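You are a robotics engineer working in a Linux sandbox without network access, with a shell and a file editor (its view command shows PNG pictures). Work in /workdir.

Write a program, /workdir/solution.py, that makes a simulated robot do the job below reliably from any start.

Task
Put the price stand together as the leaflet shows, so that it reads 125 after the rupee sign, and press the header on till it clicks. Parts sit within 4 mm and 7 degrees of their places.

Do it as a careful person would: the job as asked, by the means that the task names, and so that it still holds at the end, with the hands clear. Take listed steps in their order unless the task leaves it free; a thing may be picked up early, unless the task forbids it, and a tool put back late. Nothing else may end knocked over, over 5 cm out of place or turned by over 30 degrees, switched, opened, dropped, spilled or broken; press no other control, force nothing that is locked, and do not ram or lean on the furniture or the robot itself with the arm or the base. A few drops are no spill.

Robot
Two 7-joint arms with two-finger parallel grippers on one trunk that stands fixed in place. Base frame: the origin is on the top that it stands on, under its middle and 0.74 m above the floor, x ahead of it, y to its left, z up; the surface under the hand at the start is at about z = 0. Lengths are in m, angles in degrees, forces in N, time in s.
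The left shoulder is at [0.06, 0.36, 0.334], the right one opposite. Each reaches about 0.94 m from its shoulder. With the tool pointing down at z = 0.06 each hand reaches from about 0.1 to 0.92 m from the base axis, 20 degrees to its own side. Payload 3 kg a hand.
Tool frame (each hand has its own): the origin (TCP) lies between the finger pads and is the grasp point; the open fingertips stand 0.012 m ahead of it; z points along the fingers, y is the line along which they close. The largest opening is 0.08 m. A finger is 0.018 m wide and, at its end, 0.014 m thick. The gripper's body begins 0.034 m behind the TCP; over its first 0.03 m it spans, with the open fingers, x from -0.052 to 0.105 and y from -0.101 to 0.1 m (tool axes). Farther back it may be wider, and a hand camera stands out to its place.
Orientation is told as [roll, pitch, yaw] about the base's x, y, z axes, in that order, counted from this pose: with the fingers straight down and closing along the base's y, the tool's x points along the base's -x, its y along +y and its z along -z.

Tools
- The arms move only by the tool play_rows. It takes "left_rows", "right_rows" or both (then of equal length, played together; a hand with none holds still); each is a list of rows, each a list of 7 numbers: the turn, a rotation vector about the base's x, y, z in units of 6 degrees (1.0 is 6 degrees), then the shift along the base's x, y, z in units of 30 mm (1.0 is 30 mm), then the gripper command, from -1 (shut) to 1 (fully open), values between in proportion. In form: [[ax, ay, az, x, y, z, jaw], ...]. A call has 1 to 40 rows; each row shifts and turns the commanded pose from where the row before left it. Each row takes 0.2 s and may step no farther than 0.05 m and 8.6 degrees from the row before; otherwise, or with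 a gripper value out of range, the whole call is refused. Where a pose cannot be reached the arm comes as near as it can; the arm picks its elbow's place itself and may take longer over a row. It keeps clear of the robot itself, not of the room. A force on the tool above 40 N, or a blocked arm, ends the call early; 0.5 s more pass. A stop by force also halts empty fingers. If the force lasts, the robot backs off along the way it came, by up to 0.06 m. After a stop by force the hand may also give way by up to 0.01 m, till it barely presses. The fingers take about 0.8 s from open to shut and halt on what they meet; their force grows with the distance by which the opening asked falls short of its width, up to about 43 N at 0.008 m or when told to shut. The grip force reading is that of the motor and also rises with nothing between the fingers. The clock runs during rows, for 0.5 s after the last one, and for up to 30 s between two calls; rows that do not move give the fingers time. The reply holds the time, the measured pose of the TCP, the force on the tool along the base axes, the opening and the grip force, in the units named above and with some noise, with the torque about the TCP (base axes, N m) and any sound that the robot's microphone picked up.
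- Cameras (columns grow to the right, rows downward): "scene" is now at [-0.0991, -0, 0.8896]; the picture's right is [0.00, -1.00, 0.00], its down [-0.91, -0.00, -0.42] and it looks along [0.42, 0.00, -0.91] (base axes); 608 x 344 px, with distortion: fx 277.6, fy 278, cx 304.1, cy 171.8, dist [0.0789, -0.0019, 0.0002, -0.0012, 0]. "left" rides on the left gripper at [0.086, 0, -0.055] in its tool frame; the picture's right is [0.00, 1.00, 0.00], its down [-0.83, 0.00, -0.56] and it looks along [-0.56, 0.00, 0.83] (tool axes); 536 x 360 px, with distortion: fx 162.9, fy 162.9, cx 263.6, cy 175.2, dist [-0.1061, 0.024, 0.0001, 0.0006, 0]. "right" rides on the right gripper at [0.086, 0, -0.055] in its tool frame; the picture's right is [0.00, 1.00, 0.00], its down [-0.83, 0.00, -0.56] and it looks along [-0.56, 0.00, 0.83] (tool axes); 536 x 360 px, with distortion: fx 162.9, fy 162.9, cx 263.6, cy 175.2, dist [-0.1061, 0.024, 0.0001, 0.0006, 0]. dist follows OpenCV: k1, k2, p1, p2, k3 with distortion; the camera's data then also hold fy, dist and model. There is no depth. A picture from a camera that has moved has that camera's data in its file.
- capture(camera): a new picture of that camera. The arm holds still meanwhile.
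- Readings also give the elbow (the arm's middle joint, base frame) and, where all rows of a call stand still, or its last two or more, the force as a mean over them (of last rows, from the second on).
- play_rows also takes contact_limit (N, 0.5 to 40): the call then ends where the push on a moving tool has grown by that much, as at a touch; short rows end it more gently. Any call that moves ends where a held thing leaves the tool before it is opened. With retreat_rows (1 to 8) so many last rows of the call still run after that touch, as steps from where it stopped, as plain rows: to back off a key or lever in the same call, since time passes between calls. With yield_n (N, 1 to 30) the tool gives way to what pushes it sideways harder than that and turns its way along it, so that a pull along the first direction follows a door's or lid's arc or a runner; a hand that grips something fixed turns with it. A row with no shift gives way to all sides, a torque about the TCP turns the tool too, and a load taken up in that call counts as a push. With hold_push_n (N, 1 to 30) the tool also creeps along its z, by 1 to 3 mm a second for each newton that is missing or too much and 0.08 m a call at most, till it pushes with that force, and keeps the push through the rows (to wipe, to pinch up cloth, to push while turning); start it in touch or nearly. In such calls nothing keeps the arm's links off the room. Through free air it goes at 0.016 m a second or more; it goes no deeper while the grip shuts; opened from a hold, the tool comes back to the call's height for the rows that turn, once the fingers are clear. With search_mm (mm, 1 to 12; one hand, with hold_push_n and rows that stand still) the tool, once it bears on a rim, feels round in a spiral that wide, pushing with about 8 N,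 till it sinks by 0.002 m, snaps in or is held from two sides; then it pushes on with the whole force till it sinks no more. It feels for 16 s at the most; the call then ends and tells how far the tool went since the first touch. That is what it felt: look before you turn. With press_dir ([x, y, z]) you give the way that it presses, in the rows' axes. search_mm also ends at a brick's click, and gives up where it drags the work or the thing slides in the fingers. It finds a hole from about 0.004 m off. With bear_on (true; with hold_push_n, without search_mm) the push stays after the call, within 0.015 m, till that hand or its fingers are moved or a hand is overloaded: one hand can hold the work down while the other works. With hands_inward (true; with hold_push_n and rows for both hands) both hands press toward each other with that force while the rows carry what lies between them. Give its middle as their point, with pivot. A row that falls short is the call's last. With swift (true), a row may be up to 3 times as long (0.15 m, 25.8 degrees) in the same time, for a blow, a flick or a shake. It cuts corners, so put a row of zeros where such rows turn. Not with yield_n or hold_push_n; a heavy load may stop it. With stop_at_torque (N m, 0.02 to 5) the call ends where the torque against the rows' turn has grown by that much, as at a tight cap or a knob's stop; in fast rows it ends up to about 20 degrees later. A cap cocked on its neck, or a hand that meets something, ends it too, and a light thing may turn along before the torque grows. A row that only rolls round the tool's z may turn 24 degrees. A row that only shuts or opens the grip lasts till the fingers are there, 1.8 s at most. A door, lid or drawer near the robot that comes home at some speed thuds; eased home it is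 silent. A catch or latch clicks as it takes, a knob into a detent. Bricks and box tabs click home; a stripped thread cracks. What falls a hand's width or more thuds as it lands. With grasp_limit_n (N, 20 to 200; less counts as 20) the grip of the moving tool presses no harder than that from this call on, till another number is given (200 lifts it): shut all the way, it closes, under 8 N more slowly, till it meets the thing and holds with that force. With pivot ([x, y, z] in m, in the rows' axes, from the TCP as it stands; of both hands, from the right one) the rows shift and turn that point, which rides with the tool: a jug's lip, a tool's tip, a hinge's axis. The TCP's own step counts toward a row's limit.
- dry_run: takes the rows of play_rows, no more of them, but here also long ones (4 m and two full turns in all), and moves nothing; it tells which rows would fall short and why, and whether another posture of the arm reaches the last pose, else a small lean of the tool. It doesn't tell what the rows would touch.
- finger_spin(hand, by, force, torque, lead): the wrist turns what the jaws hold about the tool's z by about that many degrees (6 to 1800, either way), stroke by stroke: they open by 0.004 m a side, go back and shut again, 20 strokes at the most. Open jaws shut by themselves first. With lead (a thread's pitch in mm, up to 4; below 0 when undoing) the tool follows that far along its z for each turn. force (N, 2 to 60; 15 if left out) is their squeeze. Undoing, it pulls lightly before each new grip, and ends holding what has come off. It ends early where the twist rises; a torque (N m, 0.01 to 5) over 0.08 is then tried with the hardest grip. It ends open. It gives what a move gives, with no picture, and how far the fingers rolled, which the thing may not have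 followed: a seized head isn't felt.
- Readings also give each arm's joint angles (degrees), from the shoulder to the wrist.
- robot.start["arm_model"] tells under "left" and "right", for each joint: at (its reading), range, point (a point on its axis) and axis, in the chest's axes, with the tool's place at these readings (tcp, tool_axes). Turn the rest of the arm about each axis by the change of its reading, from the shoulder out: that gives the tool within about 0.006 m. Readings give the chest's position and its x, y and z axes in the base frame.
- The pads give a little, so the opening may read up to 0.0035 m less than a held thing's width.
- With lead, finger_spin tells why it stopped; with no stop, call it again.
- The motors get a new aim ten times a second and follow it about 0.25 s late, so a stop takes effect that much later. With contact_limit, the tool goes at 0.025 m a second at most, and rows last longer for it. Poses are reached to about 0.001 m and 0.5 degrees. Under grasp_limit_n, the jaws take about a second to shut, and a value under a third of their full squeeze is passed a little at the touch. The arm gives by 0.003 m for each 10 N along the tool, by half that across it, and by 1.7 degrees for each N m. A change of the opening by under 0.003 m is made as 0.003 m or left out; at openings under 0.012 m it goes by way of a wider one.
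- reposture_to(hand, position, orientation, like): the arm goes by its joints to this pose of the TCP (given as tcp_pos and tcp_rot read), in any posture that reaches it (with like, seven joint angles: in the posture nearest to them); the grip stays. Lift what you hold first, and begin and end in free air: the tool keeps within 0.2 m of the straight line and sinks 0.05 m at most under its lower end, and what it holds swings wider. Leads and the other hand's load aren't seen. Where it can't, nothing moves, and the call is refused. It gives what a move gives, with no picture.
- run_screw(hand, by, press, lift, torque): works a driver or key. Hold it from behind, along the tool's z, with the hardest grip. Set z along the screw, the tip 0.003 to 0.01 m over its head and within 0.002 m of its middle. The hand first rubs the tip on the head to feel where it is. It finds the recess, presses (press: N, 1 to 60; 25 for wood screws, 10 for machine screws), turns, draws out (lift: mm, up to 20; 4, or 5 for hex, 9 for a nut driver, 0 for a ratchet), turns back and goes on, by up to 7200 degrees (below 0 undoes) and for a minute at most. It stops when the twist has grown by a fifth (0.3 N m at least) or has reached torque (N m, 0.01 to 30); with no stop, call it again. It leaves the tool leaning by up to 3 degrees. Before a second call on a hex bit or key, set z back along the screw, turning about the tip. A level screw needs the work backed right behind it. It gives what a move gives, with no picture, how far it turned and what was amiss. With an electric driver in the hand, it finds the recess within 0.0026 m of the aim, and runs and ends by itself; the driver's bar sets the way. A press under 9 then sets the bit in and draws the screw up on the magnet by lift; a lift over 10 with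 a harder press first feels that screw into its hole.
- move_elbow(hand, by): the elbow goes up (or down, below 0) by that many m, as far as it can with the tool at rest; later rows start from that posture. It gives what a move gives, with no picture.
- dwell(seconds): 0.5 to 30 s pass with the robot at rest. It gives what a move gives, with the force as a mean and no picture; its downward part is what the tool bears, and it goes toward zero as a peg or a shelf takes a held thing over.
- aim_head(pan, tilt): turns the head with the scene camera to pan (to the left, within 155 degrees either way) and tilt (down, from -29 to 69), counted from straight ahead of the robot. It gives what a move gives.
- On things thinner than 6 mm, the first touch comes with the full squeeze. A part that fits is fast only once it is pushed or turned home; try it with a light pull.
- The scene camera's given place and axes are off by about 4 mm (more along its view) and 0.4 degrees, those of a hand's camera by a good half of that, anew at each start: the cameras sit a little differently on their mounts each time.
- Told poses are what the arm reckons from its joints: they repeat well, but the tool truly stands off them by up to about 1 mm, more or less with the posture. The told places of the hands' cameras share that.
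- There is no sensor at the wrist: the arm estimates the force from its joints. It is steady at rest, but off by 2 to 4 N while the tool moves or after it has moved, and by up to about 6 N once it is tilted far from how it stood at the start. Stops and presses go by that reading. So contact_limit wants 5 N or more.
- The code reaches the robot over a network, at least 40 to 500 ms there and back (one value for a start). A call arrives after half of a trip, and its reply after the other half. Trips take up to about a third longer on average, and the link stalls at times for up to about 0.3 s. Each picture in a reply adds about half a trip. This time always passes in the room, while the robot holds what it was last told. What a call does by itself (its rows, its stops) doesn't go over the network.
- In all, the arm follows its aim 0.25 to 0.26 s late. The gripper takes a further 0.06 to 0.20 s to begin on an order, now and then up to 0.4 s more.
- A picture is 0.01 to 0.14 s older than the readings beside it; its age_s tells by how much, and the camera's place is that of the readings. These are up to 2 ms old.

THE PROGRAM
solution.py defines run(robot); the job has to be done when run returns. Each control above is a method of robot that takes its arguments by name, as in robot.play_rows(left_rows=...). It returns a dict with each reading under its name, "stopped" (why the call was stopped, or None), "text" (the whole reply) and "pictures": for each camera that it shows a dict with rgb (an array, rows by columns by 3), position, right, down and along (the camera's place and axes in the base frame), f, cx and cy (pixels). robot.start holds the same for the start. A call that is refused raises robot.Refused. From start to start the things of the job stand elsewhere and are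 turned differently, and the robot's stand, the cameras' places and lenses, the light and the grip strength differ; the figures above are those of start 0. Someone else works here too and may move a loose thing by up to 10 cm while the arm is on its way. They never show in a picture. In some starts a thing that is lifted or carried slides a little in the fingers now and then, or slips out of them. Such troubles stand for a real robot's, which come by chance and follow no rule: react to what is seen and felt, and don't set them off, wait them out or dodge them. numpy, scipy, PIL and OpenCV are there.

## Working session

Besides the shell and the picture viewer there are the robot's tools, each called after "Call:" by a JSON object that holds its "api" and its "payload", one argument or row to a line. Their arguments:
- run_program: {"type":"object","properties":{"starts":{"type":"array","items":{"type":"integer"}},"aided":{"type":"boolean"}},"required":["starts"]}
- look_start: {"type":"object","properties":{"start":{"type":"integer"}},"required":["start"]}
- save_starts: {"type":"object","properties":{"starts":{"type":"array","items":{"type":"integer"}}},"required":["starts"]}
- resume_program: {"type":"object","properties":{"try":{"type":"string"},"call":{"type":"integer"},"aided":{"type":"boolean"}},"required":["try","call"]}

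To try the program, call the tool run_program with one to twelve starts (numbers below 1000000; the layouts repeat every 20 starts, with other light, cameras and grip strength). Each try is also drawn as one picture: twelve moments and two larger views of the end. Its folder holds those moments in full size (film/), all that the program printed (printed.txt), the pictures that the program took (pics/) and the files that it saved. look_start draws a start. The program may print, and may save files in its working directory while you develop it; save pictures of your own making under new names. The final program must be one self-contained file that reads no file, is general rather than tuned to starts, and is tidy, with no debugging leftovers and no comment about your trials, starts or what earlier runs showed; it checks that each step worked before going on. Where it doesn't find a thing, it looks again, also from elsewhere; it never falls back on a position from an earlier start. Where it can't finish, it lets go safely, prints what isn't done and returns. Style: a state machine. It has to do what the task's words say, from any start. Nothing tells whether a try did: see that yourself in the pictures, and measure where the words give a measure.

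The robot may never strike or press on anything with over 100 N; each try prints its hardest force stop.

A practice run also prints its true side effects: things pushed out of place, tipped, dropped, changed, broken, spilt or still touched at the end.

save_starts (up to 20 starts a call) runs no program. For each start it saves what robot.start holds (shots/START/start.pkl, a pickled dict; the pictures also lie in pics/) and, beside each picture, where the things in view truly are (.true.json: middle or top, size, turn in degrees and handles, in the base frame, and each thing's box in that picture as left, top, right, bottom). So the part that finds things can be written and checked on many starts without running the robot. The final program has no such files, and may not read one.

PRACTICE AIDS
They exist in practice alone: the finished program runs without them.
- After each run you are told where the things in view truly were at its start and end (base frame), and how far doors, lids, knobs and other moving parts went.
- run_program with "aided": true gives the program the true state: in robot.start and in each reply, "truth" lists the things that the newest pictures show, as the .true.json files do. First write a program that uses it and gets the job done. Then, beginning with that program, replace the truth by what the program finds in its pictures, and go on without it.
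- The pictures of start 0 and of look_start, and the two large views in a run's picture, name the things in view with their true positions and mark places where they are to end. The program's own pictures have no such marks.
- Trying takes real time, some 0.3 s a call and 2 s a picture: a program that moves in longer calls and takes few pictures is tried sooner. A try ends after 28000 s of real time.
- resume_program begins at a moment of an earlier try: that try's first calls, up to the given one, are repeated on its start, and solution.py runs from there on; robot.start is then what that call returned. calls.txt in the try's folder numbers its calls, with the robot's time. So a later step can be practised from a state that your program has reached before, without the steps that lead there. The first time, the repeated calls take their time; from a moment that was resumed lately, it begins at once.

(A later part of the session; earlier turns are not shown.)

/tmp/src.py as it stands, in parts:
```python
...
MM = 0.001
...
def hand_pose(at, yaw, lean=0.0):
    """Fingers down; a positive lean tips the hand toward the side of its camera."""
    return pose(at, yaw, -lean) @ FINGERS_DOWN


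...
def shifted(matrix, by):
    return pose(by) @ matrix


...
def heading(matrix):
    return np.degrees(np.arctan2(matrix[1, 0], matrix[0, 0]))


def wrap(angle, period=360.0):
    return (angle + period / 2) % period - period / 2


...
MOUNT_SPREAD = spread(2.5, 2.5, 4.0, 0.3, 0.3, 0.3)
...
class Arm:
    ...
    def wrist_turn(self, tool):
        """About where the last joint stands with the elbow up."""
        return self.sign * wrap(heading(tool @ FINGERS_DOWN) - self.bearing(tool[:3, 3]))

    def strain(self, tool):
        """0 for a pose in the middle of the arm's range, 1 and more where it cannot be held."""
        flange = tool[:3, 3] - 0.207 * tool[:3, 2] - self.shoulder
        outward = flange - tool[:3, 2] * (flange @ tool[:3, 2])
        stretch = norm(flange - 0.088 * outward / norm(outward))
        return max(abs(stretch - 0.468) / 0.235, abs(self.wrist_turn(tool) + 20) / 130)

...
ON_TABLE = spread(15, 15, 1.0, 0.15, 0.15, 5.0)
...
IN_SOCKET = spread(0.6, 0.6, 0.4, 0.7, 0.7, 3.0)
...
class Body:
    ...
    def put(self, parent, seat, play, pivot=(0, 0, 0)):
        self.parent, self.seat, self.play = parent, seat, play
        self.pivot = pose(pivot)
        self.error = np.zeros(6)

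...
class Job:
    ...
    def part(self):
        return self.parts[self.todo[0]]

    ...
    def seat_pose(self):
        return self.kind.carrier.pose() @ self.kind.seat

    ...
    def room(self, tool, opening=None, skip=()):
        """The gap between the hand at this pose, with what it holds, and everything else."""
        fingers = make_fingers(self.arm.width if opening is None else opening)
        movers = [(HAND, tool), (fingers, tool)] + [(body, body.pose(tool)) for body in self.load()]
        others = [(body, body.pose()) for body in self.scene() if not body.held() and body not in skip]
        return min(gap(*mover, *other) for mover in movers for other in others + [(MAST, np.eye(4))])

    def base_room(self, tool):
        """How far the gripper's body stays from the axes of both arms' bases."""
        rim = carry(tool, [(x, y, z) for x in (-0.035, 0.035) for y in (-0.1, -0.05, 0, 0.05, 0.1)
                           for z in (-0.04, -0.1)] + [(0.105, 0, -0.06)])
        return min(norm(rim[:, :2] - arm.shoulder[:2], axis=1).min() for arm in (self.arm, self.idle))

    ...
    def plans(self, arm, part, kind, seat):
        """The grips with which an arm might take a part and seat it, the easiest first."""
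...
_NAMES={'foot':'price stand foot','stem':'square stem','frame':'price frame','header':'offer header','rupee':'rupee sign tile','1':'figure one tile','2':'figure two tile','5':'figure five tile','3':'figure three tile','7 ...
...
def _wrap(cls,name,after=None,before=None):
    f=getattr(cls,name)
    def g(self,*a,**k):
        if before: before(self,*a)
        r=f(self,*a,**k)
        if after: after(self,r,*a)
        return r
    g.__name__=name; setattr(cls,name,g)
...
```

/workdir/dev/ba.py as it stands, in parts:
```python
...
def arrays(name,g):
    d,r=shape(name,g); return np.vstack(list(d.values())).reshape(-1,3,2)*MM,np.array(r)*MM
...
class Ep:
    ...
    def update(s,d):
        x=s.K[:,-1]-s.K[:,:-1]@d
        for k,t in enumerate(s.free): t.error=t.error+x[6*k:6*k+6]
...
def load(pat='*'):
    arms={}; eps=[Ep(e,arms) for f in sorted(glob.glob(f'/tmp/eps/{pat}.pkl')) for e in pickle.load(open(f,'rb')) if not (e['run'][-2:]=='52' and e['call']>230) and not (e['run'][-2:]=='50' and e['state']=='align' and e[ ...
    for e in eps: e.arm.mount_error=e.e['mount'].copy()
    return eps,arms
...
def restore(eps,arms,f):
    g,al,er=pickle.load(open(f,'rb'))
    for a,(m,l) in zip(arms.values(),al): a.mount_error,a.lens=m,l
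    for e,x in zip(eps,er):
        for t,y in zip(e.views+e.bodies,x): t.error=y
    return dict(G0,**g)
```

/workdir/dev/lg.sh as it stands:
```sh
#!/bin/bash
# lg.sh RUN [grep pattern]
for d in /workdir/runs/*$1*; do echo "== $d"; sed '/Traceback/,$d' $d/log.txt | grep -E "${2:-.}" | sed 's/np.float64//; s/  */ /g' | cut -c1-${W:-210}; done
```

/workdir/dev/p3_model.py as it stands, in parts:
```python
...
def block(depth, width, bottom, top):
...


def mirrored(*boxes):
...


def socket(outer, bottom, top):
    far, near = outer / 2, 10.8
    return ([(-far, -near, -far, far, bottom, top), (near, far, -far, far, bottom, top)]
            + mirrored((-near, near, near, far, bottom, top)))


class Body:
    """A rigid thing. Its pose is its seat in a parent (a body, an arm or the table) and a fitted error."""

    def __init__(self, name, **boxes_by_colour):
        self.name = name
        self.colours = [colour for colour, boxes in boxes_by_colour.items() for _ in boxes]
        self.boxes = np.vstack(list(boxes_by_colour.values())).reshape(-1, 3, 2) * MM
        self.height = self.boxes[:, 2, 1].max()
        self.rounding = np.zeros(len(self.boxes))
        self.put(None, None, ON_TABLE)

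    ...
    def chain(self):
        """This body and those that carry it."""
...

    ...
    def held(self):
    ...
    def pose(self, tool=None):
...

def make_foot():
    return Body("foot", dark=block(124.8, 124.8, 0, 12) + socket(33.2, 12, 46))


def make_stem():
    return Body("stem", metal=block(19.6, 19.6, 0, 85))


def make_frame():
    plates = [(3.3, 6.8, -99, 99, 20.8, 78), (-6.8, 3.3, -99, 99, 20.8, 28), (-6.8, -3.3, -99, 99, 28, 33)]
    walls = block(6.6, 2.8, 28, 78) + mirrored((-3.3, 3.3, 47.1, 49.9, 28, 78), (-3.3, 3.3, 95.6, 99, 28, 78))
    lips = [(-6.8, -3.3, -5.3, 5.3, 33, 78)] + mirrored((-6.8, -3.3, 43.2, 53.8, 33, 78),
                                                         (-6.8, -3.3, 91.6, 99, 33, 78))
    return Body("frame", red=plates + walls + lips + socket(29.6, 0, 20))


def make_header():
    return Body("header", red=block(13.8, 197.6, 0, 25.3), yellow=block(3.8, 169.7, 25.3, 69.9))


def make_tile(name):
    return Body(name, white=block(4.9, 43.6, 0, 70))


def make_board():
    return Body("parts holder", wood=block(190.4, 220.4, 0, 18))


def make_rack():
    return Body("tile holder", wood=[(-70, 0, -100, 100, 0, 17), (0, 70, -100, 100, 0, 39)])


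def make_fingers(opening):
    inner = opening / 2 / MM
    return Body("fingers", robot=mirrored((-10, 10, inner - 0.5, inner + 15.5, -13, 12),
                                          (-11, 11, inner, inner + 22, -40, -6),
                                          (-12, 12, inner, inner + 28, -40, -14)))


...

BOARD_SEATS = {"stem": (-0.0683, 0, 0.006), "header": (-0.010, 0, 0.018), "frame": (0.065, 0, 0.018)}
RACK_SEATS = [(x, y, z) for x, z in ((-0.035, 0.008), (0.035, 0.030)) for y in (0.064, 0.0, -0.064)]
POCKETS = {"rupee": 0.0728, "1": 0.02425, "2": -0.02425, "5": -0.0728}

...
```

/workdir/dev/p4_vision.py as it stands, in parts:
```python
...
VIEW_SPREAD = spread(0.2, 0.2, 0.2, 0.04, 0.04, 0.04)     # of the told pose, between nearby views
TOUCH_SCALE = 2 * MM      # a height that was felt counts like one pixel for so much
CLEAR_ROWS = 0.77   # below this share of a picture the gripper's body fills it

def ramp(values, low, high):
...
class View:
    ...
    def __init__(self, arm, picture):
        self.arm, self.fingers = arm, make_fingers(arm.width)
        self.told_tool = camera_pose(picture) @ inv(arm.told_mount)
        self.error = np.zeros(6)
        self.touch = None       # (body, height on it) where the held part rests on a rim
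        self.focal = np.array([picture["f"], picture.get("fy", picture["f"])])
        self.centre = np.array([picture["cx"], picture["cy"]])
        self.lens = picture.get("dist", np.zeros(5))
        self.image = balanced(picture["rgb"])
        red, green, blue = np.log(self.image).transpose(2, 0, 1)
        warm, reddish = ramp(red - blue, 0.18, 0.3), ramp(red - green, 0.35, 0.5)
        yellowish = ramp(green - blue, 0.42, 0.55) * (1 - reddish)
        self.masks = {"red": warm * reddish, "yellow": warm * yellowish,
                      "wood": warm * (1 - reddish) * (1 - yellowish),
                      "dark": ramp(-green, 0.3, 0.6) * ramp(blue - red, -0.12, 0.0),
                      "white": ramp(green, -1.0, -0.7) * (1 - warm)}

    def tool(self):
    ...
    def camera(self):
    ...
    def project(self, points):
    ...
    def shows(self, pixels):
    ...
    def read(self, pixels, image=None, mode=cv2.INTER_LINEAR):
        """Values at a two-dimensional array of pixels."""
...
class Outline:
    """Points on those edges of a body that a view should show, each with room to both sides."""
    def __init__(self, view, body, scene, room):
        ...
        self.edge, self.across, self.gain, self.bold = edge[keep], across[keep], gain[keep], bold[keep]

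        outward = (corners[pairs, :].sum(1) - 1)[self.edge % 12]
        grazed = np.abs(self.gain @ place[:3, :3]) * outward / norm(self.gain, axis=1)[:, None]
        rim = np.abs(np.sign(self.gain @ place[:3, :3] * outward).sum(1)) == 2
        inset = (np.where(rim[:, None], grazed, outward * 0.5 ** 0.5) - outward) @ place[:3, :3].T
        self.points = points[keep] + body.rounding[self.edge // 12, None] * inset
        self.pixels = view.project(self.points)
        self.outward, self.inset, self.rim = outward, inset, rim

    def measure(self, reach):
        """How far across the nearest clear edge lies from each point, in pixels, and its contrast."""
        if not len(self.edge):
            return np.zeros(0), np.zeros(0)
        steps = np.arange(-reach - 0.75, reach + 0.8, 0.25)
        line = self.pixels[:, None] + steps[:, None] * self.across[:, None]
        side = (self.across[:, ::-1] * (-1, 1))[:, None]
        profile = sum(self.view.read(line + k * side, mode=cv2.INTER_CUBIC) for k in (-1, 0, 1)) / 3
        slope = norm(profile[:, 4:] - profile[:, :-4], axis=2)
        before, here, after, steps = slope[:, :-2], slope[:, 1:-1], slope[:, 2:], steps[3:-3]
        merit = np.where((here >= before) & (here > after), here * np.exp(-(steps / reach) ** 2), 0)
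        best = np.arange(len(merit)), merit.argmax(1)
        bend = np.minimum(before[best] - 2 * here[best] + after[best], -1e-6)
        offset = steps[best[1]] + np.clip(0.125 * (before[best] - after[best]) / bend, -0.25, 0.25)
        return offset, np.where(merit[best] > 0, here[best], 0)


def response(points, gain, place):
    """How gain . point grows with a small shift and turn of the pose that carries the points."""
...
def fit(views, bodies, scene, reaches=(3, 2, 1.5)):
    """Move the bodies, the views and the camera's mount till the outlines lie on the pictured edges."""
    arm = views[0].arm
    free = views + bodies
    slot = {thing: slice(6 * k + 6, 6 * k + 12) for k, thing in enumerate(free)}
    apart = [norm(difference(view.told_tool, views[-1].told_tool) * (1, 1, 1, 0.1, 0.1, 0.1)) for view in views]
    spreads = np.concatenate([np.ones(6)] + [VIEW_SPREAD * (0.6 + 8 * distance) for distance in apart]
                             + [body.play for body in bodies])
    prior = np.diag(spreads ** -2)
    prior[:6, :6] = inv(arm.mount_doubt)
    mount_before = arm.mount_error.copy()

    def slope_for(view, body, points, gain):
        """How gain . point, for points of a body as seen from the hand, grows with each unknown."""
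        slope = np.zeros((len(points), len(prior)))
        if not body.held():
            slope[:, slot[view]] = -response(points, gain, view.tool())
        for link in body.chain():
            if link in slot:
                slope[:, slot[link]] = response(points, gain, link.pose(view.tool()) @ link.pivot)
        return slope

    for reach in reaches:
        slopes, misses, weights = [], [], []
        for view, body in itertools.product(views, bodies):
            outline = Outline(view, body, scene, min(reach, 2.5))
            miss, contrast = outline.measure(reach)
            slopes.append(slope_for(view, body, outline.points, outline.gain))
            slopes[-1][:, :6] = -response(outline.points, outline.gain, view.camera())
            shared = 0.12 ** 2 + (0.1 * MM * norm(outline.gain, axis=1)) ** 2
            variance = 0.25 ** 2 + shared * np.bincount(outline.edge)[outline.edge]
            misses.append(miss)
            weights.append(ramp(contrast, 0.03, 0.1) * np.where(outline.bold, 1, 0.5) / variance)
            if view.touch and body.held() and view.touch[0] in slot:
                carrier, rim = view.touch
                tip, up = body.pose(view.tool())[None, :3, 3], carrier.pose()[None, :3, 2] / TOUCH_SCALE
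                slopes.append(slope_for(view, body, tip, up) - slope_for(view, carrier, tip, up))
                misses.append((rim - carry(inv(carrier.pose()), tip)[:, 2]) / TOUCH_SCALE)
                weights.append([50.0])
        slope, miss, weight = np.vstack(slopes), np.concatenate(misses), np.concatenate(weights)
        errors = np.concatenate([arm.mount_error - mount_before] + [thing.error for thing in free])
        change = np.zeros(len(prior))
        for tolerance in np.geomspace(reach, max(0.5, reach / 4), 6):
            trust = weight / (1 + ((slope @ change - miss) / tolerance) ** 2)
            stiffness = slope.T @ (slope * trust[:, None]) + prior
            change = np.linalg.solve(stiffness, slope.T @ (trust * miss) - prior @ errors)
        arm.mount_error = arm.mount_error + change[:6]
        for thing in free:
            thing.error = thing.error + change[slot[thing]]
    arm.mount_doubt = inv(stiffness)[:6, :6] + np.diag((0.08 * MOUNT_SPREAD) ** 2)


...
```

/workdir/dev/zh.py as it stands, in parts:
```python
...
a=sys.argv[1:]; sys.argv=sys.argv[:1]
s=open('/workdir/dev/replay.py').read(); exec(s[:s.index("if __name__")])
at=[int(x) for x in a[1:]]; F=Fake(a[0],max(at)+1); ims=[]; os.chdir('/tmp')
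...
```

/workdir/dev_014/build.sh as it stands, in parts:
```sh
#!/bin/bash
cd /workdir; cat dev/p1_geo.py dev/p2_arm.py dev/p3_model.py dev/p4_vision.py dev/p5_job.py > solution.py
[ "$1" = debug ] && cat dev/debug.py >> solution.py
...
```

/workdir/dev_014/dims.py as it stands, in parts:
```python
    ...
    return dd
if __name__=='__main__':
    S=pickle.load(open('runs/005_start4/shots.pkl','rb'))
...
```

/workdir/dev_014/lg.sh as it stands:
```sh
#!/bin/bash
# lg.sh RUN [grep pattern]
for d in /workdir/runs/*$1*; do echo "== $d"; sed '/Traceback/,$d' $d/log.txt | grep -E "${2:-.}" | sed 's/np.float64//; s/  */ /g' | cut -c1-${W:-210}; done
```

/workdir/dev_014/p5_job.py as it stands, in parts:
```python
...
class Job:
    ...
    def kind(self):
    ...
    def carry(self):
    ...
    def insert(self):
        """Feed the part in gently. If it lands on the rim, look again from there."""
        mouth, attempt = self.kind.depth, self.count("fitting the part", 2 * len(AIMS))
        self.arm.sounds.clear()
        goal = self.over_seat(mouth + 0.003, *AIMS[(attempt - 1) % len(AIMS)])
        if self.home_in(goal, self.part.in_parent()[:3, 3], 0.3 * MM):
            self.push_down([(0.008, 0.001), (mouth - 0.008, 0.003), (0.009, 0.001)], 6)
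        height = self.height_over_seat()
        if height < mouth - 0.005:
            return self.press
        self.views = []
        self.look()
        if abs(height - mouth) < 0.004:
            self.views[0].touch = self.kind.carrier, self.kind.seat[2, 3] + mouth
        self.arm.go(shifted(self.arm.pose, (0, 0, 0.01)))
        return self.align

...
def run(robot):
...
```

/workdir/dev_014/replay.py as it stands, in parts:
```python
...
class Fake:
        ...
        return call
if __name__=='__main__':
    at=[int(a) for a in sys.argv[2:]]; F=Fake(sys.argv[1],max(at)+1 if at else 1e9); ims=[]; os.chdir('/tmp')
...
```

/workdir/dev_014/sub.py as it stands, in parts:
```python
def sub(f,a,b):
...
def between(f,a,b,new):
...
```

```bash
cd /workdir; cat > /tmp/e2.py <<'E'
exec(open('/workdir/dev/sub.py').read())
between('p3_model.py','def socket(','class Body','''def socket(outer, bottom, top):
    far, near = outer / 2, 10.35
    return ([(-far, -near, -far, far, bottom, top), (near, far, -far, far, bottom, top)]
            + mirrored((-near, near, near, far, bottom, top)))


''')
sub('p3_model.py','def __init__(self, name, **boxes_by_colour):','def __init__(self, name, rounding=0.0, **boxes_by_colour):')
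sub('p3_model.py','self.rounding = np.zeros(len(self.boxes))','self.rounding = np.broadcast_to(rounding, len(self.boxes)) * MM       # of each box\'s edges')
between('p3_model.py','def make_foot','def make_fingers','''def make_foot():
    return Body("foot", (5.5, 0, 0, 0, 0), dark=block(125.4, 125.4, 0, 14.6) + socket(33.6, 14.6, 45.5))


def make_stem():
    return Body("stem", 0.9, metal=block(19.6, 19.6, 0, 84.7))


def make_frame():
    plates = [(3, 7, -99, 99, 20.3, 78), (-7, 3, -99, 99, 20.3, 29), (-7, -3, -99, 99, 29, 33)]
    walls = block(6, 3.3, 29, 78) + mirrored((-3, 3, 46.55, 49.85, 29, 78), (-3, 3, 94.8, 99, 29, 78))
    lips = [(-7, -3, -5.5, 5.5, 33, 78)] + mirrored((-7, -3, 42.7, 53.7, 33, 78), (-7, -3, 90.9, 99, 33, 78))
    return Body("frame", 0.9, red=plates + walls + lips + socket(30, 0, 20))


def make_header():
    return Body("header", 0.9, red=block(14, 197.8, 0, 25.3), yellow=block(4, 169.8, 25.3, 70.1))


def make_tile(name):
    return Body(name, white=block(4.8, 43.7, 0, 69.9))


def make_board():
    return Body("parts holder", wood=block(190.2, 219.8, 0, 17.9))


def make_rack():
    return Body("tile holder", wood=[(-69.8, 0, -99.8, 99.8, 0, 16.8), (0, 69.8, -99.8, 99.8, 0, 39)])


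''')
sub('p3_model.py','{"rupee": 0.0728, "1": 0.02425, "2": -0.02425, "5": -0.0728}','{"rupee": 0.0723, "1": 0.0241, "2": -0.0241, "5": -0.0723}')
sub('p3_model.py','{"stem": (-0.0683, 0, 0.006), "header": (-0.010, 0, 0.018), "frame": (0.065, 0, 0.018)}','{"stem": (-0.0681, 0, 0.006), "header": (-0.0102, 0, 0.018), "frame": (0.0648, 0, 0.018)}')
sub('p4_vision.py','''TOUCH_SCALE = 2 * MM      # a height that was felt counts like one pixel for so much
''','''BLEED = 0.22        # pixels by which a bright thing seems to reach into a dark one
''')
sub('p4_vision.py','''        self.touch = None       # (body, height on it) where the held part rests on a rim
''','''        self.mount_before = arm.mount_error, arm.mount_doubt
''')
sub('p4_vision.py','''        return offset, np.where(merit[best] > 0, here[best], 0)
''','''        light = profile.mean(2)
        rise = ((light[:, 4:] - light[:, :-4]) / (light[:, 2:-2] + 0.05))[:, 1:-1][best]
        return offset + BLEED * self.bold * np.clip(2 * rise, -1, 1), np.where(merit[best] > 0, here[best], 0)
''')
sub('p4_vision.py','''    prior[:6, :6] = inv(arm.mount_doubt)
    mount_before = arm.mount_error.copy()
''','''    mount_before, doubt_before = views[0].mount_before
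    prior[:6, :6] = inv(doubt_before)
''')
between('p4_vision.py','    def slope_for(','        slope, miss, weight = np.vstack','''    for reach in reaches:
        slopes, misses, weights = [], [], []
        for view, body in itertools.product(views, bodies):
            outline = Outline(view, body, scene, min(reach, 2.5))
            points, gain = outline.points, outline.gain
            slope = np.zeros((len(points), len(prior)))
            slope[:, :6] = -response(points, gain, view.camera())
            if not body.held():
                slope[:, slot[view]] = -response(points, gain, view.tool())
            for link in body.chain():
                if link in slot:
                    slope[:, slot[link]] = response(points, gain, link.pose(view.tool()) @ link.pivot)
            miss, contrast = outline.measure(reach)
            shared = 0.12 ** 2 + (outline.vague * norm(gain, axis=1)) ** 2
            variance = 0.25 ** 2 + shared * np.bincount(outline.edge)[outline.edge]
            slopes.append(slope)
            misses.append(miss)
            weights.append(ramp(contrast, 0.03, 0.1) / variance)
''')
sub('p4_vision.py','''        self.outward, self.inset, self.rim = outward, inset, rim
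''','''        self.vague = np.where(rim & self.bold, 0.1 * MM, 0.25 * MM + 0.1 * body.rounding[self.edge // 12])
        self.outward, self.inset, self.rim = outward, inset, rim
''')
sub('p4_vision.py','(0.08 * MOUNT_SPREAD)','(0.04 * MOUNT_SPREAD)')
sub('p5_job.py','''        if abs(height - mouth) < 0.004:
            self.views[0].touch = self.kind.carrier, self.kind.seat[2, 3] + mouth
''','')
E
python /tmp/e2.py; cat > dev/online.py <<'E'
"""online.py RUN... : feed a recorded run's episodes through the present fit, in order; error of held part against its carrier"""
import sys
runs=sys.argv[1:]; sys.argv=sys.argv[:1]
s=open('/workdir/dev/replay.py').read(); exec(s[:s.index("if __name__")])
cv2.setNumThreads(1); os.makedirs('/tmp/w%d'%os.getpid()); os.chdir('/tmp/w%d'%os.getpid())
for rn in runs:
    F=Fake(rn); out=[]
    def before(job):
        t=job.robot.truth; T=lambda b:(carry(b.pose(),[0,0,b.height/2])-t[_NAMES[b.name]]['centre'])*1e3
        fw=-job.arm.pose[:3,0]*(1,1,0); fw/=norm(fw); ax=np.array([fw,np.cross([0,0,1],fw),[0,0,1]])
        print('D',rn[-2:],F.i,job.todo[0],*(ax@(T(job.part)-T(job.kind.carrier))).round(2),*(job.arm.mount_error*U).round(2),flush=True)
    if rn==runs[0]: _wrap(Job,'insert',before=lambda j:before(j))
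    try: run(F)
    except Done: pass
    print('E',rn,F.i,len(F.calls))
E
cat > dev/online.sh <<'E'
export OMP_NUM_THREADS=1 OPENBLAS_NUM_THREADS=1
for r in "$@"; do echo $r; done | xargs -P2 -I{} sh -c 'python /workdir/dev/online.py {} > /tmp/on_{}.txt 2>&1'
python - "$@" <<'P'
import sys,numpy as np
np.set_printoptions(precision=2,suppress=True,linewidth=200); d={}
for r in sys.argv[1:]:
    seen=set()
    for l in open(f'/tmp/on_{r}.txt'):
        w=l.split()
        if w[0]=='E' and w[2]!=w[3]: print(l,end='')
        if w[0]=='D' and w[3] not in seen: seen.add(w[3]); d.setdefault(w[3],[]).append([float(x) for x in w[4:7]])
for k,v in d.items(): v=np.array(v); print(k,'ahead',v[:,0],'side',v[:,1],'up',v[:,2])
P
E
time bash dev/online.sh 014_start{41,42,47,49,50,52,55,58}
```

```text
E 014_start41 196 449
E 014_start47 197 306
E 014_start50 85 571
E 014_start52 110 769
E 014_start55 144 371
E 014_start58 311 396
stem ahead [ -1.56  -0.42  -0.85  -0.94   0.4    0.23 330.56] side [ 0.81 -0.44 -1.24  1.12  0.04 -1.14 -1.7 ] up [   0.55    0.08    0.86    0.66    0.68    1.37 -140.88]
frame ahead [252.76   0.67 327.27] side [ 0.1  -1.9  -1.36] up [-216.85    0.92 -151.3 ]
rupee ahead [-0.56 -0.65] side [1.52 1.08] up [0.43 0.02]
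1 ahead [-0.63] side [1.89] up [0.83]
real	1m31.425s
user	2m36.394s
sys	0m2.287s
```

```bash
cd /workdir; cat > /tmp/b4.py <<'E'
exec(open('/workdir/dev/ba.py').read())
exec(open('/workdir/dev/p3_model.py').read())
eps,arms=load(); g=restore(eps,arms,'/tmp/ba1.pkl')
def curve(view, part, scene, drops, k=0.05):
    outline = Outline(view, part, scene, 1.0)
    ends = np.abs(outline.gain[:, 2]) > 0.3 * norm(outline.gain, axis=1)
    ends &= np.abs(outline.across[:,1])>0.8
    edge=outline.edge[ends]
    if not len(edge): return np.zeros(len(drops)),0
    pixels = view.project(outline.points[ends] - drops[:, None, None] * (0, 0, 1))
    across = outline.across[ends]; side=across[:,::-1]*(-1,1)
    step = sum(view.read(pixels + j*side + across) - view.read(pixels + j*side - across) for j in(-1,0,1))/3
    contrast = norm(step, axis=2)*view.shows(pixels)
    w=1/np.bincount(edge)[edge]
    return (contrast/(contrast+k))@w/w.sum(), len(set(edge))
res={}
drops=np.arange(-2,30,.25)*MM
for e in eps:
    held=[b for b in e.scene if b.held()]
    if not held or e.e['state']!='align': continue
    b=held[0]
    for x in e.scene: x.boxes,x.rounding=arrays(x.name,g)
    for v in e.views:
        v.image=np.pad(v.half.astype(np.float32),((0,70),(0,0),(0,0))); seat=b.seat
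        for s in (0,2,4,8,14):
            b.seat=shifted(seat,v.tool()[2,:3]*s*MM)
            c,n=curve(v,b,e.scene,drops); i=c.argmax(); near=np.abs(drops)<=1*MM
            res.setdefault((b.name if b.colours[0]!='white' else 'tile',s),[]).append((drops[i]*1e3-s,c[i],c[i]-c[near].max(),n,int(e.e['run'][-2:]),e.e['call']))
        b.seat=seat; v.image=None
for k in sorted(res):
    a=np.array(res[k]); ok=np.abs(a[:,0])<1.3
    print(k,len(a),'right %d'%ok.sum(),'score',np.percentile(a[ok,1],[0,10,50]),'gain',np.percentile(a[ok,2],[0,10,50]),'n',np.percentile(a[:,3],[0,50]),'sd %.2f'%a[ok,0].std(),'WRONG',a[~ok][:4,[0,2,4,5]].tolist().__repr__()[:0],a[~ok][:5,[0,2,4,5]].round(2).tolist())
E
python /tmp/b4.py
```

```text
('frame', 0) 28 right 28 score [0.64 0.66 0.7 ] gain [0. 0. 0.] n [10. 11.] sd 0.15 WRONG  []
('frame', 2) 28 right 28 score [0.64 0.66 0.7 ] gain [0.07 0.11 0.13] n [ 9. 11.] sd 0.14 WRONG  []
('frame', 4) 28 right 28 score [0.65 0.66 0.7 ] gain [0.19 0.24 0.32] n [ 8. 10.] sd 0.15 WRONG  []
('frame', 8) 28 right 28 score [0.56 0.59 0.73] gain [0.19 0.26 0.35] n [5. 9.] sd 0.14 WRONG  []
('frame', 14) 28 right 28 score [0.55 0.57 0.68] gain [0.19 0.23 0.34] n [5. 6.] sd 0.16 WRONG  []
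('header', 0) 20 right 4 score [0.56 0.58 0.63] gain [0. 0. 0.] n [0. 0.] sd 0.12 WRONG  [[-2.0, 0.0, 41.0, 432.0], [-2.0, 0.0, 41.0, 432.0], [-2.0, 0.0, 41.0, 432.0], [-2.0, 0.0, 41.0, 432.0], [-2.0, 0.0, 47.0, 289.0]]
('header', 2) 20 right 4 score [0.56 0.58 0.63] gain [0.02 0.03 0.06] n [0. 0.] sd 0.12 WRONG  [[-4.0, 0.0, 41.0, 432.0], [-4.0, 0.0, 41.0, 432.0], [-4.0, 0.0, 41.0, 432.0], [-4.0, 0.0, 41.0, 432.0], [-4.0, 0.0, 47.0, 289.0]]
('header', 4) 20 right 4 score [0.55 0.57 0.63] gain [0.05 0.08 0.18] n [0. 0.] sd 0.12 WRONG  [[-6.0, 0.0, 41.0, 432.0], [-6.0, 0.0, 41.0, 432.0], [-6.0, 0.0, 41.0, 432.0], [-6.0, 0.0, 41.0, 432.0], [-6.0, 0.0, 47.0, 289.0]]
('header', 8) 20 right 4 score [0.55 0.57 0.63] gain [0.07 0.08 0.11] n [0. 0.] sd 0.12 WRONG  [[-10.0, 0.0, 41.0, 432.0], [-10.0, 0.0, 41.0, 432.0], [-10.0, 0.0, 41.0, 432.0], [-10.0, 0.0, 41.0, 432.0], [-10.0, 0.0, 47.0, 289.0]]
('header', 14) 20 right 4 score [0.56 0.57 0.63] gain [0.16 0.18 0.23] n [0. 0.] sd 0.27 WRONG  [[-16.0, 0.0, 41.0, 432.0], [-16.0, 0.0, 41.0, 432.0], [-16.0, 0.0, 41.0, 432.0], [-16.0, 0.0, 41.0, 432.0], [-16.0, 0.0, 47.0, 289.0]]
('stem', 0) 44 right 44 score [0.41 0.72 0.83] gain [0. 0. 0.] n [2. 3.] sd 0.24 WRONG  []
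('stem', 2) 44 right 40 score [0.66 0.77 0.85] gain [0.   0.   0.09] n [2. 3.] sd 0.45 WRONG  [[-3.75, 0.04, 50.0, 58.0], [-3.5, 0.09, 50.0, 58.0], [-3.5, 0.1, 50.0, 58.0], [-4.0, 0.18, 50.0, 58.0]]
('stem', 4) 44 right 40 score [0.66 0.76 0.85] gain [0.16 0.25 0.33] n [2. 3.] sd 0.42 WRONG  [[-3.75, 0.0, 50.0, 58.0], [-3.5, 0.0, 50.0, 58.0], [-3.5, 0.0, 50.0, 58.0], [-4.0, 0.0, 50.0, 58.0]]
('stem', 8) 44 right 40 score [0.65 0.78 0.86] gain [0.07 0.2  0.29] n [2. 2.] sd 0.49 WRONG  [[-6.25, 0.08, 50.0, 58.0], [-6.5, 0.0, 50.0, 58.0], [-6.5, 0.04, 50.0, 58.0], [-6.75, 0.01, 50.0, 58.0]]
('stem', 14) 44 right 40 score [0.49 0.78 0.86] gain [0.19 0.29 0.5 ] n [1. 1.] sd 0.54 WRONG  [[-6.0, 0.42, 50.0, 58.0], [-7.0, 0.59, 50.0, 58.0], [-7.25, 0.42, 50.0, 58.0], [-7.0, 0.5, 50.0, 58.0]]
('tile', 0) 146 right 144 score [0.6  0.78 0.88] gain [0. 0. 0.] n [2. 3.] sd 0.28 WRONG  [[1.75, 0.07, 47.0, 176.0], [10.25, 0.09, 58.0, 244.0]]
('tile', 2) 146 right 144 score [0.6  0.78 0.88] gain [0.   0.06 0.11] n [2. 3.] sd 0.27 WRONG  [[1.75, 0.1, 47.0, 176.0], [10.25, 0.13, 58.0, 244.0]]
('tile', 4) 146 right 144 score [0.6  0.78 0.88] gain [0.06 0.16 0.29] n [2. 3.] sd 0.25 WRONG  [[1.75, 0.2, 47.0, 176.0], [10.25, 0.13, 58.0, 244.0]]
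('tile', 8) 146 right 139 score [0.6  0.8  0.89] gain [0.07 0.2  0.39] n [2. 2.] sd 0.32 WRONG  [[-7.0, 0.0, 41.0, 262.0], [-7.0, 0.0, 41.0, 300.0], [-8.0, 0.0, 41.0, 334.0], [-1.5, 0.18, 42.0, 325.0], [1.75, 0.28, 47.0, 176.0]]
('tile', 14) 146 right 133 score [0.7  0.84 0.9 ] gain [0.06 0.21 0.36] n [1. 2.] sd 0.31 WRONG  [[-7.0, 0.06, 41.0, 262.0], [-7.0, 0.0, 41.0, 300.0], [-7.25, 0.07, 41.0, 334.0], [-12.25, 0.0, 41.0, 349.0], [-7.75, 0.07, 41.0, 349.0]]
```

```bash
cd /workdir; W=150 dev/lg.sh 014_start50 'plan|dry|MAKE|SWAP|READ|!!' | awk '!s[$3$4$5$6$7$8$9$10$11$12$13]++' | head -32; W=150 dev/lg.sh 014_start42 'plan|dry|MAKE|SWAP|READ|!!|SURV' | head -14; for s in 41 47 55 58; do W=120 dev/lg.sh 014_start$s 'plan|MAKE|SWAP' | cut -d' ' -f4- | tr -d "',"|tr '\n' ';' | sed 's/plan //g; s/cost //g; s/off //g; s/yaw //g; s/lean //g'; echo; done
```

```text
== /workdir/runs/014_start50
 13 21.8 dry (row 7: the arm would meet the other arm; short by 0.011 m and 0.0 degrees
 18 21.8 plan right 6 None
 18 21.8 MAKE_ROOM ['stem'] r 
 19 21.8 plan right 3 (0, 'cost 1.78', 'off', -0.049, 'yaw', 90, 'lean', -8, 0, 0)
 39 51.3 plan right 6 (0, 'cost 1.57', 'off', 0.0, 'yaw', 90, 'lean', -16, 0, 0)
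 50 68.6 !! play_rows {} right hand out of reach, approached as far as the arm can: row 5 (row 5: the arm would meet the other arm; short by 0.015 m a
 76 105.2 SWAP_ARMS ['frame'] r 
 90 133.2 plan left 30 (0, 'cost 0.18', 'off', 0.0, 'yaw', -90, 'lean', 0, 0, 0)
130 194.2 READ_TILES ['rupee'] l 
137 206.4 plan left 6 (0, 'cost 0.42', 'off', 0.0, 'yaw', -90, 'lean', 0, 0, 0)
247 339.0 plan left 19 (0, 'cost 0.35', 'off', 0.0, 'yaw', -90, 'lean', 0, 0, 0)
280 391.2 SWAP_ARMS ['2'] l 
294 419.1 plan right 15 (0, 'cost 0.26', 'off', 0.0, 'yaw', 90, 'lean', 0, 0, 0)
381 539.6 plan right 6 (0, 'cost 0.21', 'off', 0.0, 'yaw', 90, 'lean', 0, 0, 0)
536 734.1 plan right 3 (0, 'cost 1.79', 'off', -0.02, 'yaw', 90, 'lean', -8, 0, 0)
558 771.8 !! play_rows {'contact_limit': 25} STOP heard: snap | stopped in row 15 (right hand): touch
== /workdir/runs/014_start42
 6 13.7 SURVEY ['stem'] r 
 13 21.1 dry (row 7: the arm would meet the robot's body; short by 0.004 m and 0.0 degrees
 14 21.1 dry (row 16: the arm would meet the other arm; short by 0.041 m and 0.0 degrees
 15 21.1 dry (row 8: the arm would meet the robot's body; short by 0.038 m and 0.0 degrees
 16 21.1 dry (row 16: the arm would meet the other arm; short by 0.021 m and 0.0 degrees
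 17 21.1 plan right 21 (4, 'cost 2.81', 'off', 0.0, 'yaw', 90, 'lean', -16, 90, 90)
 25 31.1 !! play_rows {'contact_limit': 8} right hand out of reach, approached as far as the arm can: row 2 (row 2: the arm would meet the robot's bod
 26 31.9 !! play_rows {'contact_limit': 6} right hand out of reach, approached as far as the arm can: row 1 (row 1: the arm would meet the robot's bod
 28 35.7 !! play_rows {'contact_limit': 6} right hand out of reach, approached as far as the arm can: row 1 (row 1: the arm would meet the robot's bod
 30 39.4 !! play_rows {'contact_limit': 6} right hand out of reach, approached as far as the arm can: row 1 (row 1: the arm would meet the robot's bod
 32 43.1 !! play_rows {'contact_limit': 6} right hand out of reach, approached as far as the arm can: row 1 (row 1: the arm would meet the robot's bod
 34 46.8 !! play_rows {'contact_limit': 6} right hand out of reach, approached as far as the arm can: row 1 (row 1: the arm would meet the robot's bod
 36 50.6 !! play_rows {'contact_limit': 6} right hand out of reach, approached as far as the arm can: row 1 (row 1: the arm would meet the robot's bod
;right 50 (0 0.28 0.0 90 0 90 90);right 6 (0 1.15 0.0 90 -8 0 0);[rupee] r ;left 7 (0 0.46 0.0 -90 0 0 0);left 17 (0 0.40 0.0 -90 0 0 0);left 15 (0 0.31 0.0 -90 0 0 0);left 9 (0 0.30 0.0 -90 0 0 0);[header] l ;right 10 (0 0.42 0.0 90 0 0 0);
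;right 53 (0 0.40 0.0 90 0 90 0);right 9 (0 0.37 0.0 90 0 0 0);SWAP_ARMS [rupee] r ;left 6 (0 0.41 0.0 -90 0 0 0);left 17 (0 0.01 0.0 -90 0 0 0);[2] l ;right 3 (0 1.01 0.0 90 -16 0 0);right 5 (0 0.16 0.0 90 0 0 0);right 12 (0 0.17 0.0 90 0 0 0);
;right 12 None;MAKE_ROOM [stem] r ;right 13 (0 0.00 0.0 90 0 0 0);right 20 None;MAKE_ROOM [stem] r ;right 13 (0 0.00 0.0 90 0 0 0);right 26 (0 0.46 0.0 90 0 90 90);right 12 (0 0.32 0.0 90 0 0 0);[rupee] r ;left 6 (0 0.66 0.0 -90 0 0 0);left 15 (0 0.84 0.0 -90 0 0 0);left 15 (0 0.33 0.0 -90 0 0 0);left 6 (0 0.33 0.0 -90 0 0 0);[header] l ;right 18 (0 0.67 0.0 90 0 0 0);
;right 23 (0 1.49 0.0 90 0 0 0);right 9 (0 0.57 0.0 90 0 0 0);SWAP_ARMS [rupee] r ;left 6 None;[rupee] l ;left 18 (0 0.46 0.0 -90 0 0 0);left 7 (1 2.86 0.008 -90 0 0 0);left 8 (1 1.67 0.0 -90 -8 0 0);left 15 (0 0.01 0.0 -90 0 0 0);left 8 (0 0.03 0.0 -90 0 0 0);[header] l ;right 9 (0 0.37 0.0 90 0 0 0);
```

```bash
cd /workdir; sed -n '1,/def overlay/p' dev/off.py | cut -c1-220; python - <<'E'
import json,glob
for s in range(20):
    t=json.load(open(glob.glob(f'shots/{s}/**/*scene*.true.json',recursive=True)[0])); t=t['things'] if isinstance(t,dict) else t; t={x['name']:x for x in t}
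    print(s,*['%s %s %s'%(n[:5],t[k]['centre'][:2],t[k]['yaw']) if k in t else n+' -' for n,k in(('foot','price stand foot'),('board','parts holder'),('rack','tile holder'),('leaf','price stand leaflet'))])
E
```

```text
import sys,pickle,glob,time,types
for f in('p1_geo','p2_arm','p3_model','p4_vision'): exec(open(f'/workdir/dev/{f}.py').read())
np.set_printoptions(precision=2,suppress=True,linewidth=170)
def fake(side,mount):
    a=Arm.__new__(Arm); a.side=side; a.told_mount=mount; a.mount_error=np.zeros(6); a.mount_doubt=np.diag(MOUNT_SPREAD**2); a.width=.08; return a
def things(t): return {x['name']:x for x in (t['things'] if isinstance(t,dict) else t)}
def overlay(v,bodies,scene,sc=2):
0 foot [0.293, 0.029] -23.0 board [0.281, 0.277] -83.0 rack [0.269, -0.219] -102.0 leaf [0.502, 0.031] -90.0
1 foot [0.28, 0.079] 134.0 board [0.332, 0.329] -85.0 rack [0.316, -0.162] -93.0 leaf [0.582, 0.102] -91.0
2 foot [0.226, 0.0] 168.0 board [0.232, 0.258] -93.0 rack [0.213, -0.209] -91.0 leaf [0.473, -0.008] -94.0
3 foot [0.356, 0.098] 89.0 board [0.334, 0.303] -95.0 rack [0.316, -0.164] -93.0 leaf [0.587, 0.153] -81.0
4 foot [0.302, 0.027] -63.0 board [0.331, 0.301] -87.0 rack [0.325, -0.205] -90.0 leaf [0.559, 0.112] -94.0
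5 foot [0.289, 0.059] 36.0 board [0.285, 0.333] -83.0 rack [0.265, -0.158] -94.0 leaf [0.531, 0.049] -91.0
6 foot [0.318, 0.035] -12.0 board [0.284, 0.264] -85.0 rack - leaf [0.526, 0.019] -88.0
7 foot [0.314, 0.045] -75.0 board [0.33, 0.305] -90.0 rack [0.328, -0.16] -89.0 leaf [0.588, 0.018] -83.0
8 foot [0.303, -0.032] 158.0 board [0.329, 0.25] -77.0 rack [0.326, -0.255] -83.0 leaf [0.566, -0.057] -90.0
9 foot [0.263, 0.1] 21.0 board [0.326, 0.349] -94.0 rack [0.33, -0.105] -86.0 leaf [0.583, 0.22] -84.0
10 foot [0.361, 0.108] -120.0 board [0.332, 0.403] -102.0 rack [0.325, -0.107] -92.0 leaf [0.58, 0.2] -86.0
11 foot [0.246, 0.025] -51.0 board [0.275, 0.269] -75.0 rack [0.252, -0.214] -101.0 leaf [0.536, 0.003] -93.0
12 foot [0.229, 0.008] 51.0 board [0.278, 0.26] -84.0 rack [0.28, -0.208] -93.0 leaf [0.514, -0.014] -90.0
13 foot [0.327, -0.042] -137.0 board [0.333, 0.204] -100.0 rack [0.31, -0.262] -94.0 leaf [0.587, 0.043] -95.0
14 foot [0.295, 0.051] -2.0 board [0.284, 0.298] -87.0 rack [0.27, -0.163] -96.0 leaf [0.526, 0.114] -93.0
15 foot [0.198, 0.027] -49.0 board [0.226, 0.273] -96.0 rack [0.217, -0.206] -88.0 leaf [0.485, 0.057] -97.0
16 foot [0.309, -0.032] -120.0 board [0.327, 0.232] -75.0 rack [0.328, -0.26] -89.0 leaf [0.563, -0.04] -91.0
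17 foot [0.286, 0.063] -165.0 board [0.328, 0.304] -95.0 rack [0.299, -0.164] -98.0 leaf [0.583, 0.134] -98.0
18 foot [0.163, -0.038] 76.0 board - rack [0.212, -0.262] -95.0 leaf [0.431, -0.125] -91.0
19 foot [0.215, 0.057] 80.0 board [0.275, 0.27] -85.0 rack [0.269, -0.214] -91.0 leaf [0.514, 0.102] -85.0
```

```bash
cd /workdir; cat > dev/layouts.py <<'E'
"""best plan per part and arm in every layout, without the robot"""
import sys,json,glob,pickle
exec(''.join(open(f'/workdir/dev/{f}.py').read() for f in('p1_geo','p2_arm','p3_model','p4_vision','p5_job')))
class R: pass
def job_for(s):
    t={}
    for f in glob.glob(f'/workdir/shots/{s}/**/*.true.json',recursive=True):
        x=json.load(open(f)); t.update({y['name']:y for y in (x['things'] if isinstance(x,dict) else x)})
    t.setdefault('parts holder',dict(centre=[.212,.2],yaw=-90)); t.setdefault('tile holder',dict(centre=[.275,-.2],yaw=-90))
    r=R(); r.start=pickle.load(open(f'/workdir/shots/{s}/start.pkl','rb')); j=Job(r)
    for b,n in((j.foot,'price stand foot'),(j.board,'parts holder'),(j.rack,'tile holder')):
        h=t[n]['yaw']+90; b.put(None,pose((*t[n]['centre'][:2],0),wrap(h+7,90)-7 if b is j.foot else h),ON_TABLE)
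    for tile,n in zip(j.tiles,['5','rupee','7','2','3','1']): tile.name=n; j.parts[n]=tile
    return j
if __name__=='__main__':
  for s in map(int,sys.argv[1:]):
    j=job_for(s); out=[]
    while j.todo:
        o=j.todo[0][:2]+':'
        for a in(j.arm,j.idle):
            p=j.plans(a,j.part,j.kind,j.seat_pose()); o+=' %s%.1f'%(a.side[0],p[0].cost) if p else ''
        out.append(o.ljust(13)); j.part.put(j.kind.carrier,j.kind.seat,IN_SOCKET); j.todo.pop(0)
    print('%2d %4.0f'%(s,heading(j.foot.pose())),*out,flush=True)
E
(python dev/layouts.py 0 1 2 3 4 5 6 7 8 9 > /tmp/l1 & python dev/layouts.py 10 11 12 13 14 15 16 17 18 19 > /tmp/l2; wait); cat /tmp/l1 /tmp/l2; grep -h "parts holder" runs/008_start18/*.txt | head -3; ls runs/008_start18
```

```text
 0  -23 st: r0.6      fr: r0.2 l1.9 ru: l0.3      1: l0.2       2: r0.9 l0.1  5: r1.6       he: r0.1     
 1  -46 st: r0.3      fr: r1.1 l0.4 ru: r1.7 l0.5 1: r1.6 l0.4  2: r0.4 l0.3  5: r0.5 l0.3  he: r0.4     
 2  -12 st: r2.5      fr: r0.0 l3.2 ru: l0.5      1: l1.0       2:            5:            he: r1.0     
 3   -1 st: r0.1      fr: r0.2 l0.5 ru: r1.5 l0.2 1: r1.3 l0.2  2: r0.1 l1.1  5: r0.2 l0.1  he: r0.1     
 4   27 st: r0.3      fr: r0.5 l0.8 ru: l0.4      1: r1.4 l0.1  2: r0.1 l1.6  5: r1.0 l0.1  he: r0.2     
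 5   36 st: r0.3      fr: r0.7 l3.1 ru: l1.0      1: r2.2 l0.2  2: r0.2 l1.7  5: r1.0 l0.2  he: r0.5     
 6  -12 st: r0.2      fr: r0.1 l1.7 ru: l0.3      1: l0.2       2: r0.7 l1.6  5: r1.5 l0.2  he: r0.0     
 7   15 st: r0.4      fr: r0.4 l0.7 ru: r1.2 l0.4 1: r0.7 l0.0  2: r1.5       5: r0.1       he: r0.2     
 8  -22 st: r0.1      fr: r0.2 l0.2 ru: l0.3      1: r2.4 l0.5  2: r0.7 l0.2  5:            he: r0.1 l2.0
 9   21 st: r0.4      fr: r1.1 l1.2 ru: r0.2      1: r0.1 l0.9  2: r0.0 l0.1  5: r1.1       he: r0.7     
10  -30 st: r2.7      fr: r1.8 l0.6 ru: r0.5 l0.4 1: r0.4 l0.3  2: r0.3 l1.8  5: r0.2       he: r1.6 l3.1
11  -51 st: r0.5      fr: r0.4 l2.0 ru: l0.4      1: l0.4       2: r1.4 l0.3  5: r1.9 l0.3  he: r0.4     
12  -39 st: r0.8      fr: r0.3 l1.7 ru: l0.4      1: l0.3       2: r0.9 l0.2  5: r1.8 l0.2  he: r0.3     
13  -47 st: r0.1      fr: r0.2 l0.0 ru: l0.4      1: l0.6       2: r1.0 l0.3  5:            he: r0.1 l1.4
14   -2 st: r0.1      fr: r0.0 l2.5 ru: l0.6      1: r2.3 l0.1  2: r0.9       5: r0.7 l0.5  he: r0.0     
15  -49 st: r2.7      fr: r0.3      ru: l0.7      1: l0.8       2: r2.0 l0.3  5: r2.6 l0.3  he: r2.3     
16  -30 st: r0.2 l2.4 fr: r0.2 l0.2 ru: l0.3      1: r2.7 l0.7  2: r0.6 l0.2  5:            he: r0.2 l1.8
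17   15 st: r0.3      fr: r0.3 l0.8 ru: l0.9      1: r1.7 l0.1  2: r0.0 l0.1  5: r0.4       he: r0.2     
18  -14 st: r0.4      fr: r0.6 l2.4 ru: l2.5      1: l2.3       2: r3.5 l0.0  5: l0.0       he: r0.2     
19  -10 st: r0.7      fr: r0.1 l2.1 ru:           1: l0.8       2: r1.1 l0.1  5: r1.8 l0.6  he: r0.1     
calls.txt
film
film.png
pics
printed.txt
solution.py
survey.pkl
```

```bash
cd /workdir; cat > /tmp/why.py <<'E'
import sys; a=sys.argv[1:]; sys.argv=sys.argv[:1]
s=open('/workdir/dev/layouts.py').read(); exec(s[:s.index("if __name__")])
for it in a:
    s,name=it.split(':'); j=job_for(int(s))
    while j.todo[0]!=name: j.part.put(j.kind.carrier,j.kind.seat,IN_SOCKET); j.todo.pop(0)
    k=j.kind; print(it,j.part.pose()[:3,3].round(3),j.seat_pose()[:3,3].round(3))
    for arm in(j.arm,j.idle):
        for yaw in(90,-90):
            o=[]
            for lean in(-16,0,16):
                g=hand_pose((0,0,k.grip_height),yaw,lean); p=j.part.pose()@g; q=j.seat_pose()@g
                o.append('st %.2f/%.2f w %4.0f/%4.0f b %3.0f/%3.0f rm %3.0f/%3.0f'%(arm.strain(p),arm.strain(q),arm.wrist_turn(p),arm.wrist_turn(q),j.base_room(p)*1e3,j.base_room(q)*1e3,j.room(p,k.thickness+.02,[j.part])*1e3,j.room(q,k.thickness+.02,[j.part])*1e3))
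            print('  ',arm.side[0],'%3d'%yaw,' | '.join(o))
E
python /tmp/why.py 8:5 13:5 2:5 2:2 19:rupee; python - <<'E'
import pickle,numpy as np
d=pickle.load(open('/workdir/shots/0/start.pkl','rb')); print(d['arm_model']['left']['range'],d['arm_model']['right']['range'])
E
```

```text
8:5 [ 0.283 -0.196  0.008] [ 0.276 -0.099  0.107]
   r  90 st 1.02/0.65 w  -61/ -18 b 181/259 rm  -7/  5 | st 1.16/0.91 w  -61/ -18 b 174/241 rm   9/  5 | st 1.23/1.14 w  -61/ -18 b 160/229 rm  -0/  5
   r -90 st 1.23/1.40 w  119/ 162 b 160/262 rm -26/  5 | st 1.16/1.40 w  119/ 162 b 174/288 rm -35/  5 | st 1.07/1.40 w  119/ 162 b 181/300 rm -36/ -0
   l  90 st 1.42/1.18 w  165/ 133 b 181/259 rm  -7/  5 | st 1.42/1.18 w  165/ 133 b 174/241 rm   9/  5 | st 1.42/1.18 w  165/ 133 b 160/229 rm  -0/  5
   l -90 st 0.44/0.21 w  -15/ -47 b 160/262 rm -26/  5 | st 0.19/0.21 w  -15/ -47 b 174/288 rm -35/  5 | st 0.04/0.36 w  -15/ -47 b 181/300 rm -36/ -0
13:5 [ 0.28  -0.196  0.008] [ 0.274 -0.091  0.107]
   r  90 st 1.00/0.62 w  -49/   8 b 190/260 rm   2/  5 | st 1.17/0.89 w  -49/   8 b 180/240 rm   9/  5 | st 1.27/1.13 w  -49/   8 b 160/228 rm  -0/  5
   r -90 st 1.27/1.17 w  131/-172 b 160/279 rm -11/  5 | st 1.17/1.17 w  131/-172 b 180/305 rm -20/  5 | st 1.16/1.17 w  131/-172 b 190/317 rm -37/ -0
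   l  90 st 1.34/0.98 w  154/ 108 b 190/260 rm   2/  5 | st 1.34/0.98 w  154/ 108 b 180/240 rm   9/  5 | st 1.34/0.98 w  154/ 108 b 160/228 rm  -0/  5
   l -90 st 0.42/0.40 w  -26/ -72 b 160/279 rm -11/  5 | st 0.19/0.40 w  -26/ -72 b 180/305 rm -20/  5 | st 0.04/0.40 w  -26/ -72 b 190/317 rm -37/ -0
2:5 [ 0.179 -0.144  0.008] [ 0.211 -0.071  0.107]
   r  90 st 1.07/0.70 w  -28/ -16 b 176/246 rm -11/  5 | st 1.28/0.96 w  -28/ -16 b 161/227 rm  -5/  5 | st 1.41/1.19 w  -28/ -16 b 153/215 rm  -0/  5
   r -90 st 1.41/1.42 w  152/ 164 b 157/253 rm -11/  5 | st 1.32/1.42 w  152/ 164 b 183/280 rm -11/  5 | st 1.32/1.42 w  152/ 164 b 196/292 rm -11/ -0
   l  90 st 1.43/1.30 w  166/ 149 b 176/246 rm -11/  5 | st 1.43/1.30 w  166/ 149 b 161/227 rm  -5/  5 | st 1.43/1.30 w  166/ 149 b 153/215 rm  -0/  5
   l -90 st 0.10/0.18 w  -14/ -31 b 157/253 rm -11/  5 | st 0.15/0.41 w  -14/ -31 b 183/280 rm -11/  5 | st 0.34/0.61 w  -14/ -31 b 196/292 rm -11/ -0
2:2 [ 0.249 -0.146  0.03 ] [ 0.221 -0.024  0.107]
   r  90 st 0.94/0.50 w  -40/ -14 b 213/292 rm  -5/  5 | st 1.14/0.76 w  -40/ -14 b 202/272 rm   7/  5 | st 1.28/1.00 w  -40/ -14 b 178/260 rm   7/  5
   r -90 st 1.28/1.43 w  140/ 166 b 178/302 rm  -1/  5 | st 1.23/1.43 w  140/ 166 b 202/328 rm  -4/  5 | st 1.23/1.43 w  140/ 166 b 213/312 rm  -8/ -0
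   l  90 st 1.37/1.27 w  158/ 145 b 213/292 rm  -5/  5 | st 1.37/1.27 w  158/ 145 b 202/272 rm   7/  5 | st 1.37/1.27 w  158/ 145 b 178/260 rm   7/  5
   l -90 st 0.17/0.36 w  -22/ -35 b 178/302 rm  -1/  5 | st 0.06/0.58 w  -22/ -35 b 202/328 rm  -4/  5 | st 0.26/0.78 w  -22/ -35 b 213/312 rm  -8/ -0
19:rupee [ 0.234 -0.213  0.008] [0.228 0.128 0.107]
   r  90 st 1.19/0.10 w  -49/  -9 b 146/174 rm   0/  5 | st 1.36/0.16 w  -49/  -9 b 135/195 rm   8/  5 | st 1.44/0.39 w  -49/  -9 b 114/206 rm   0/  5
   r -90 st 1.44/1.47 w  131/ 171 b 114/206 rm   0/  5 | st 1.36/1.47 w  131/ 171 b 135/195 rm   8/  5 | st 1.19/1.47 w  131/ 171 b 146/174 rm   0/  5
   l  90 st 1.40/1.29 w  162/ 134 b 146/174 rm   0/  5 | st 1.40/1.19 w  162/ 134 b 135/195 rm   8/  5 | st 1.40/1.19 w  162/ 134 b 114/206 rm   0/  5
   l -90 st 0.43/0.93 w  -18/ -46 b 114/206 rm   0/  5 | st 0.20/1.13 w  -18/ -46 b 135/195 rm   8/  5 | st 0.02/1.29 w  -18/ -46 b 146/174 rm   0/  5
[[-164.0, 164.0], [-99.0, 99.0], [-164.0, 164.0], [6.0, 174.0], [-164.0, 164.0], [-33.0, 179.0], [-209.0, 119.0]] [[-164.0, 164.0], [-99.0, 99.0], [-164.0, 164.0], [6.0, 174.0], [-164.0, 164.0], [-33.0, 179.0], [-209.0, 119.0]]
```

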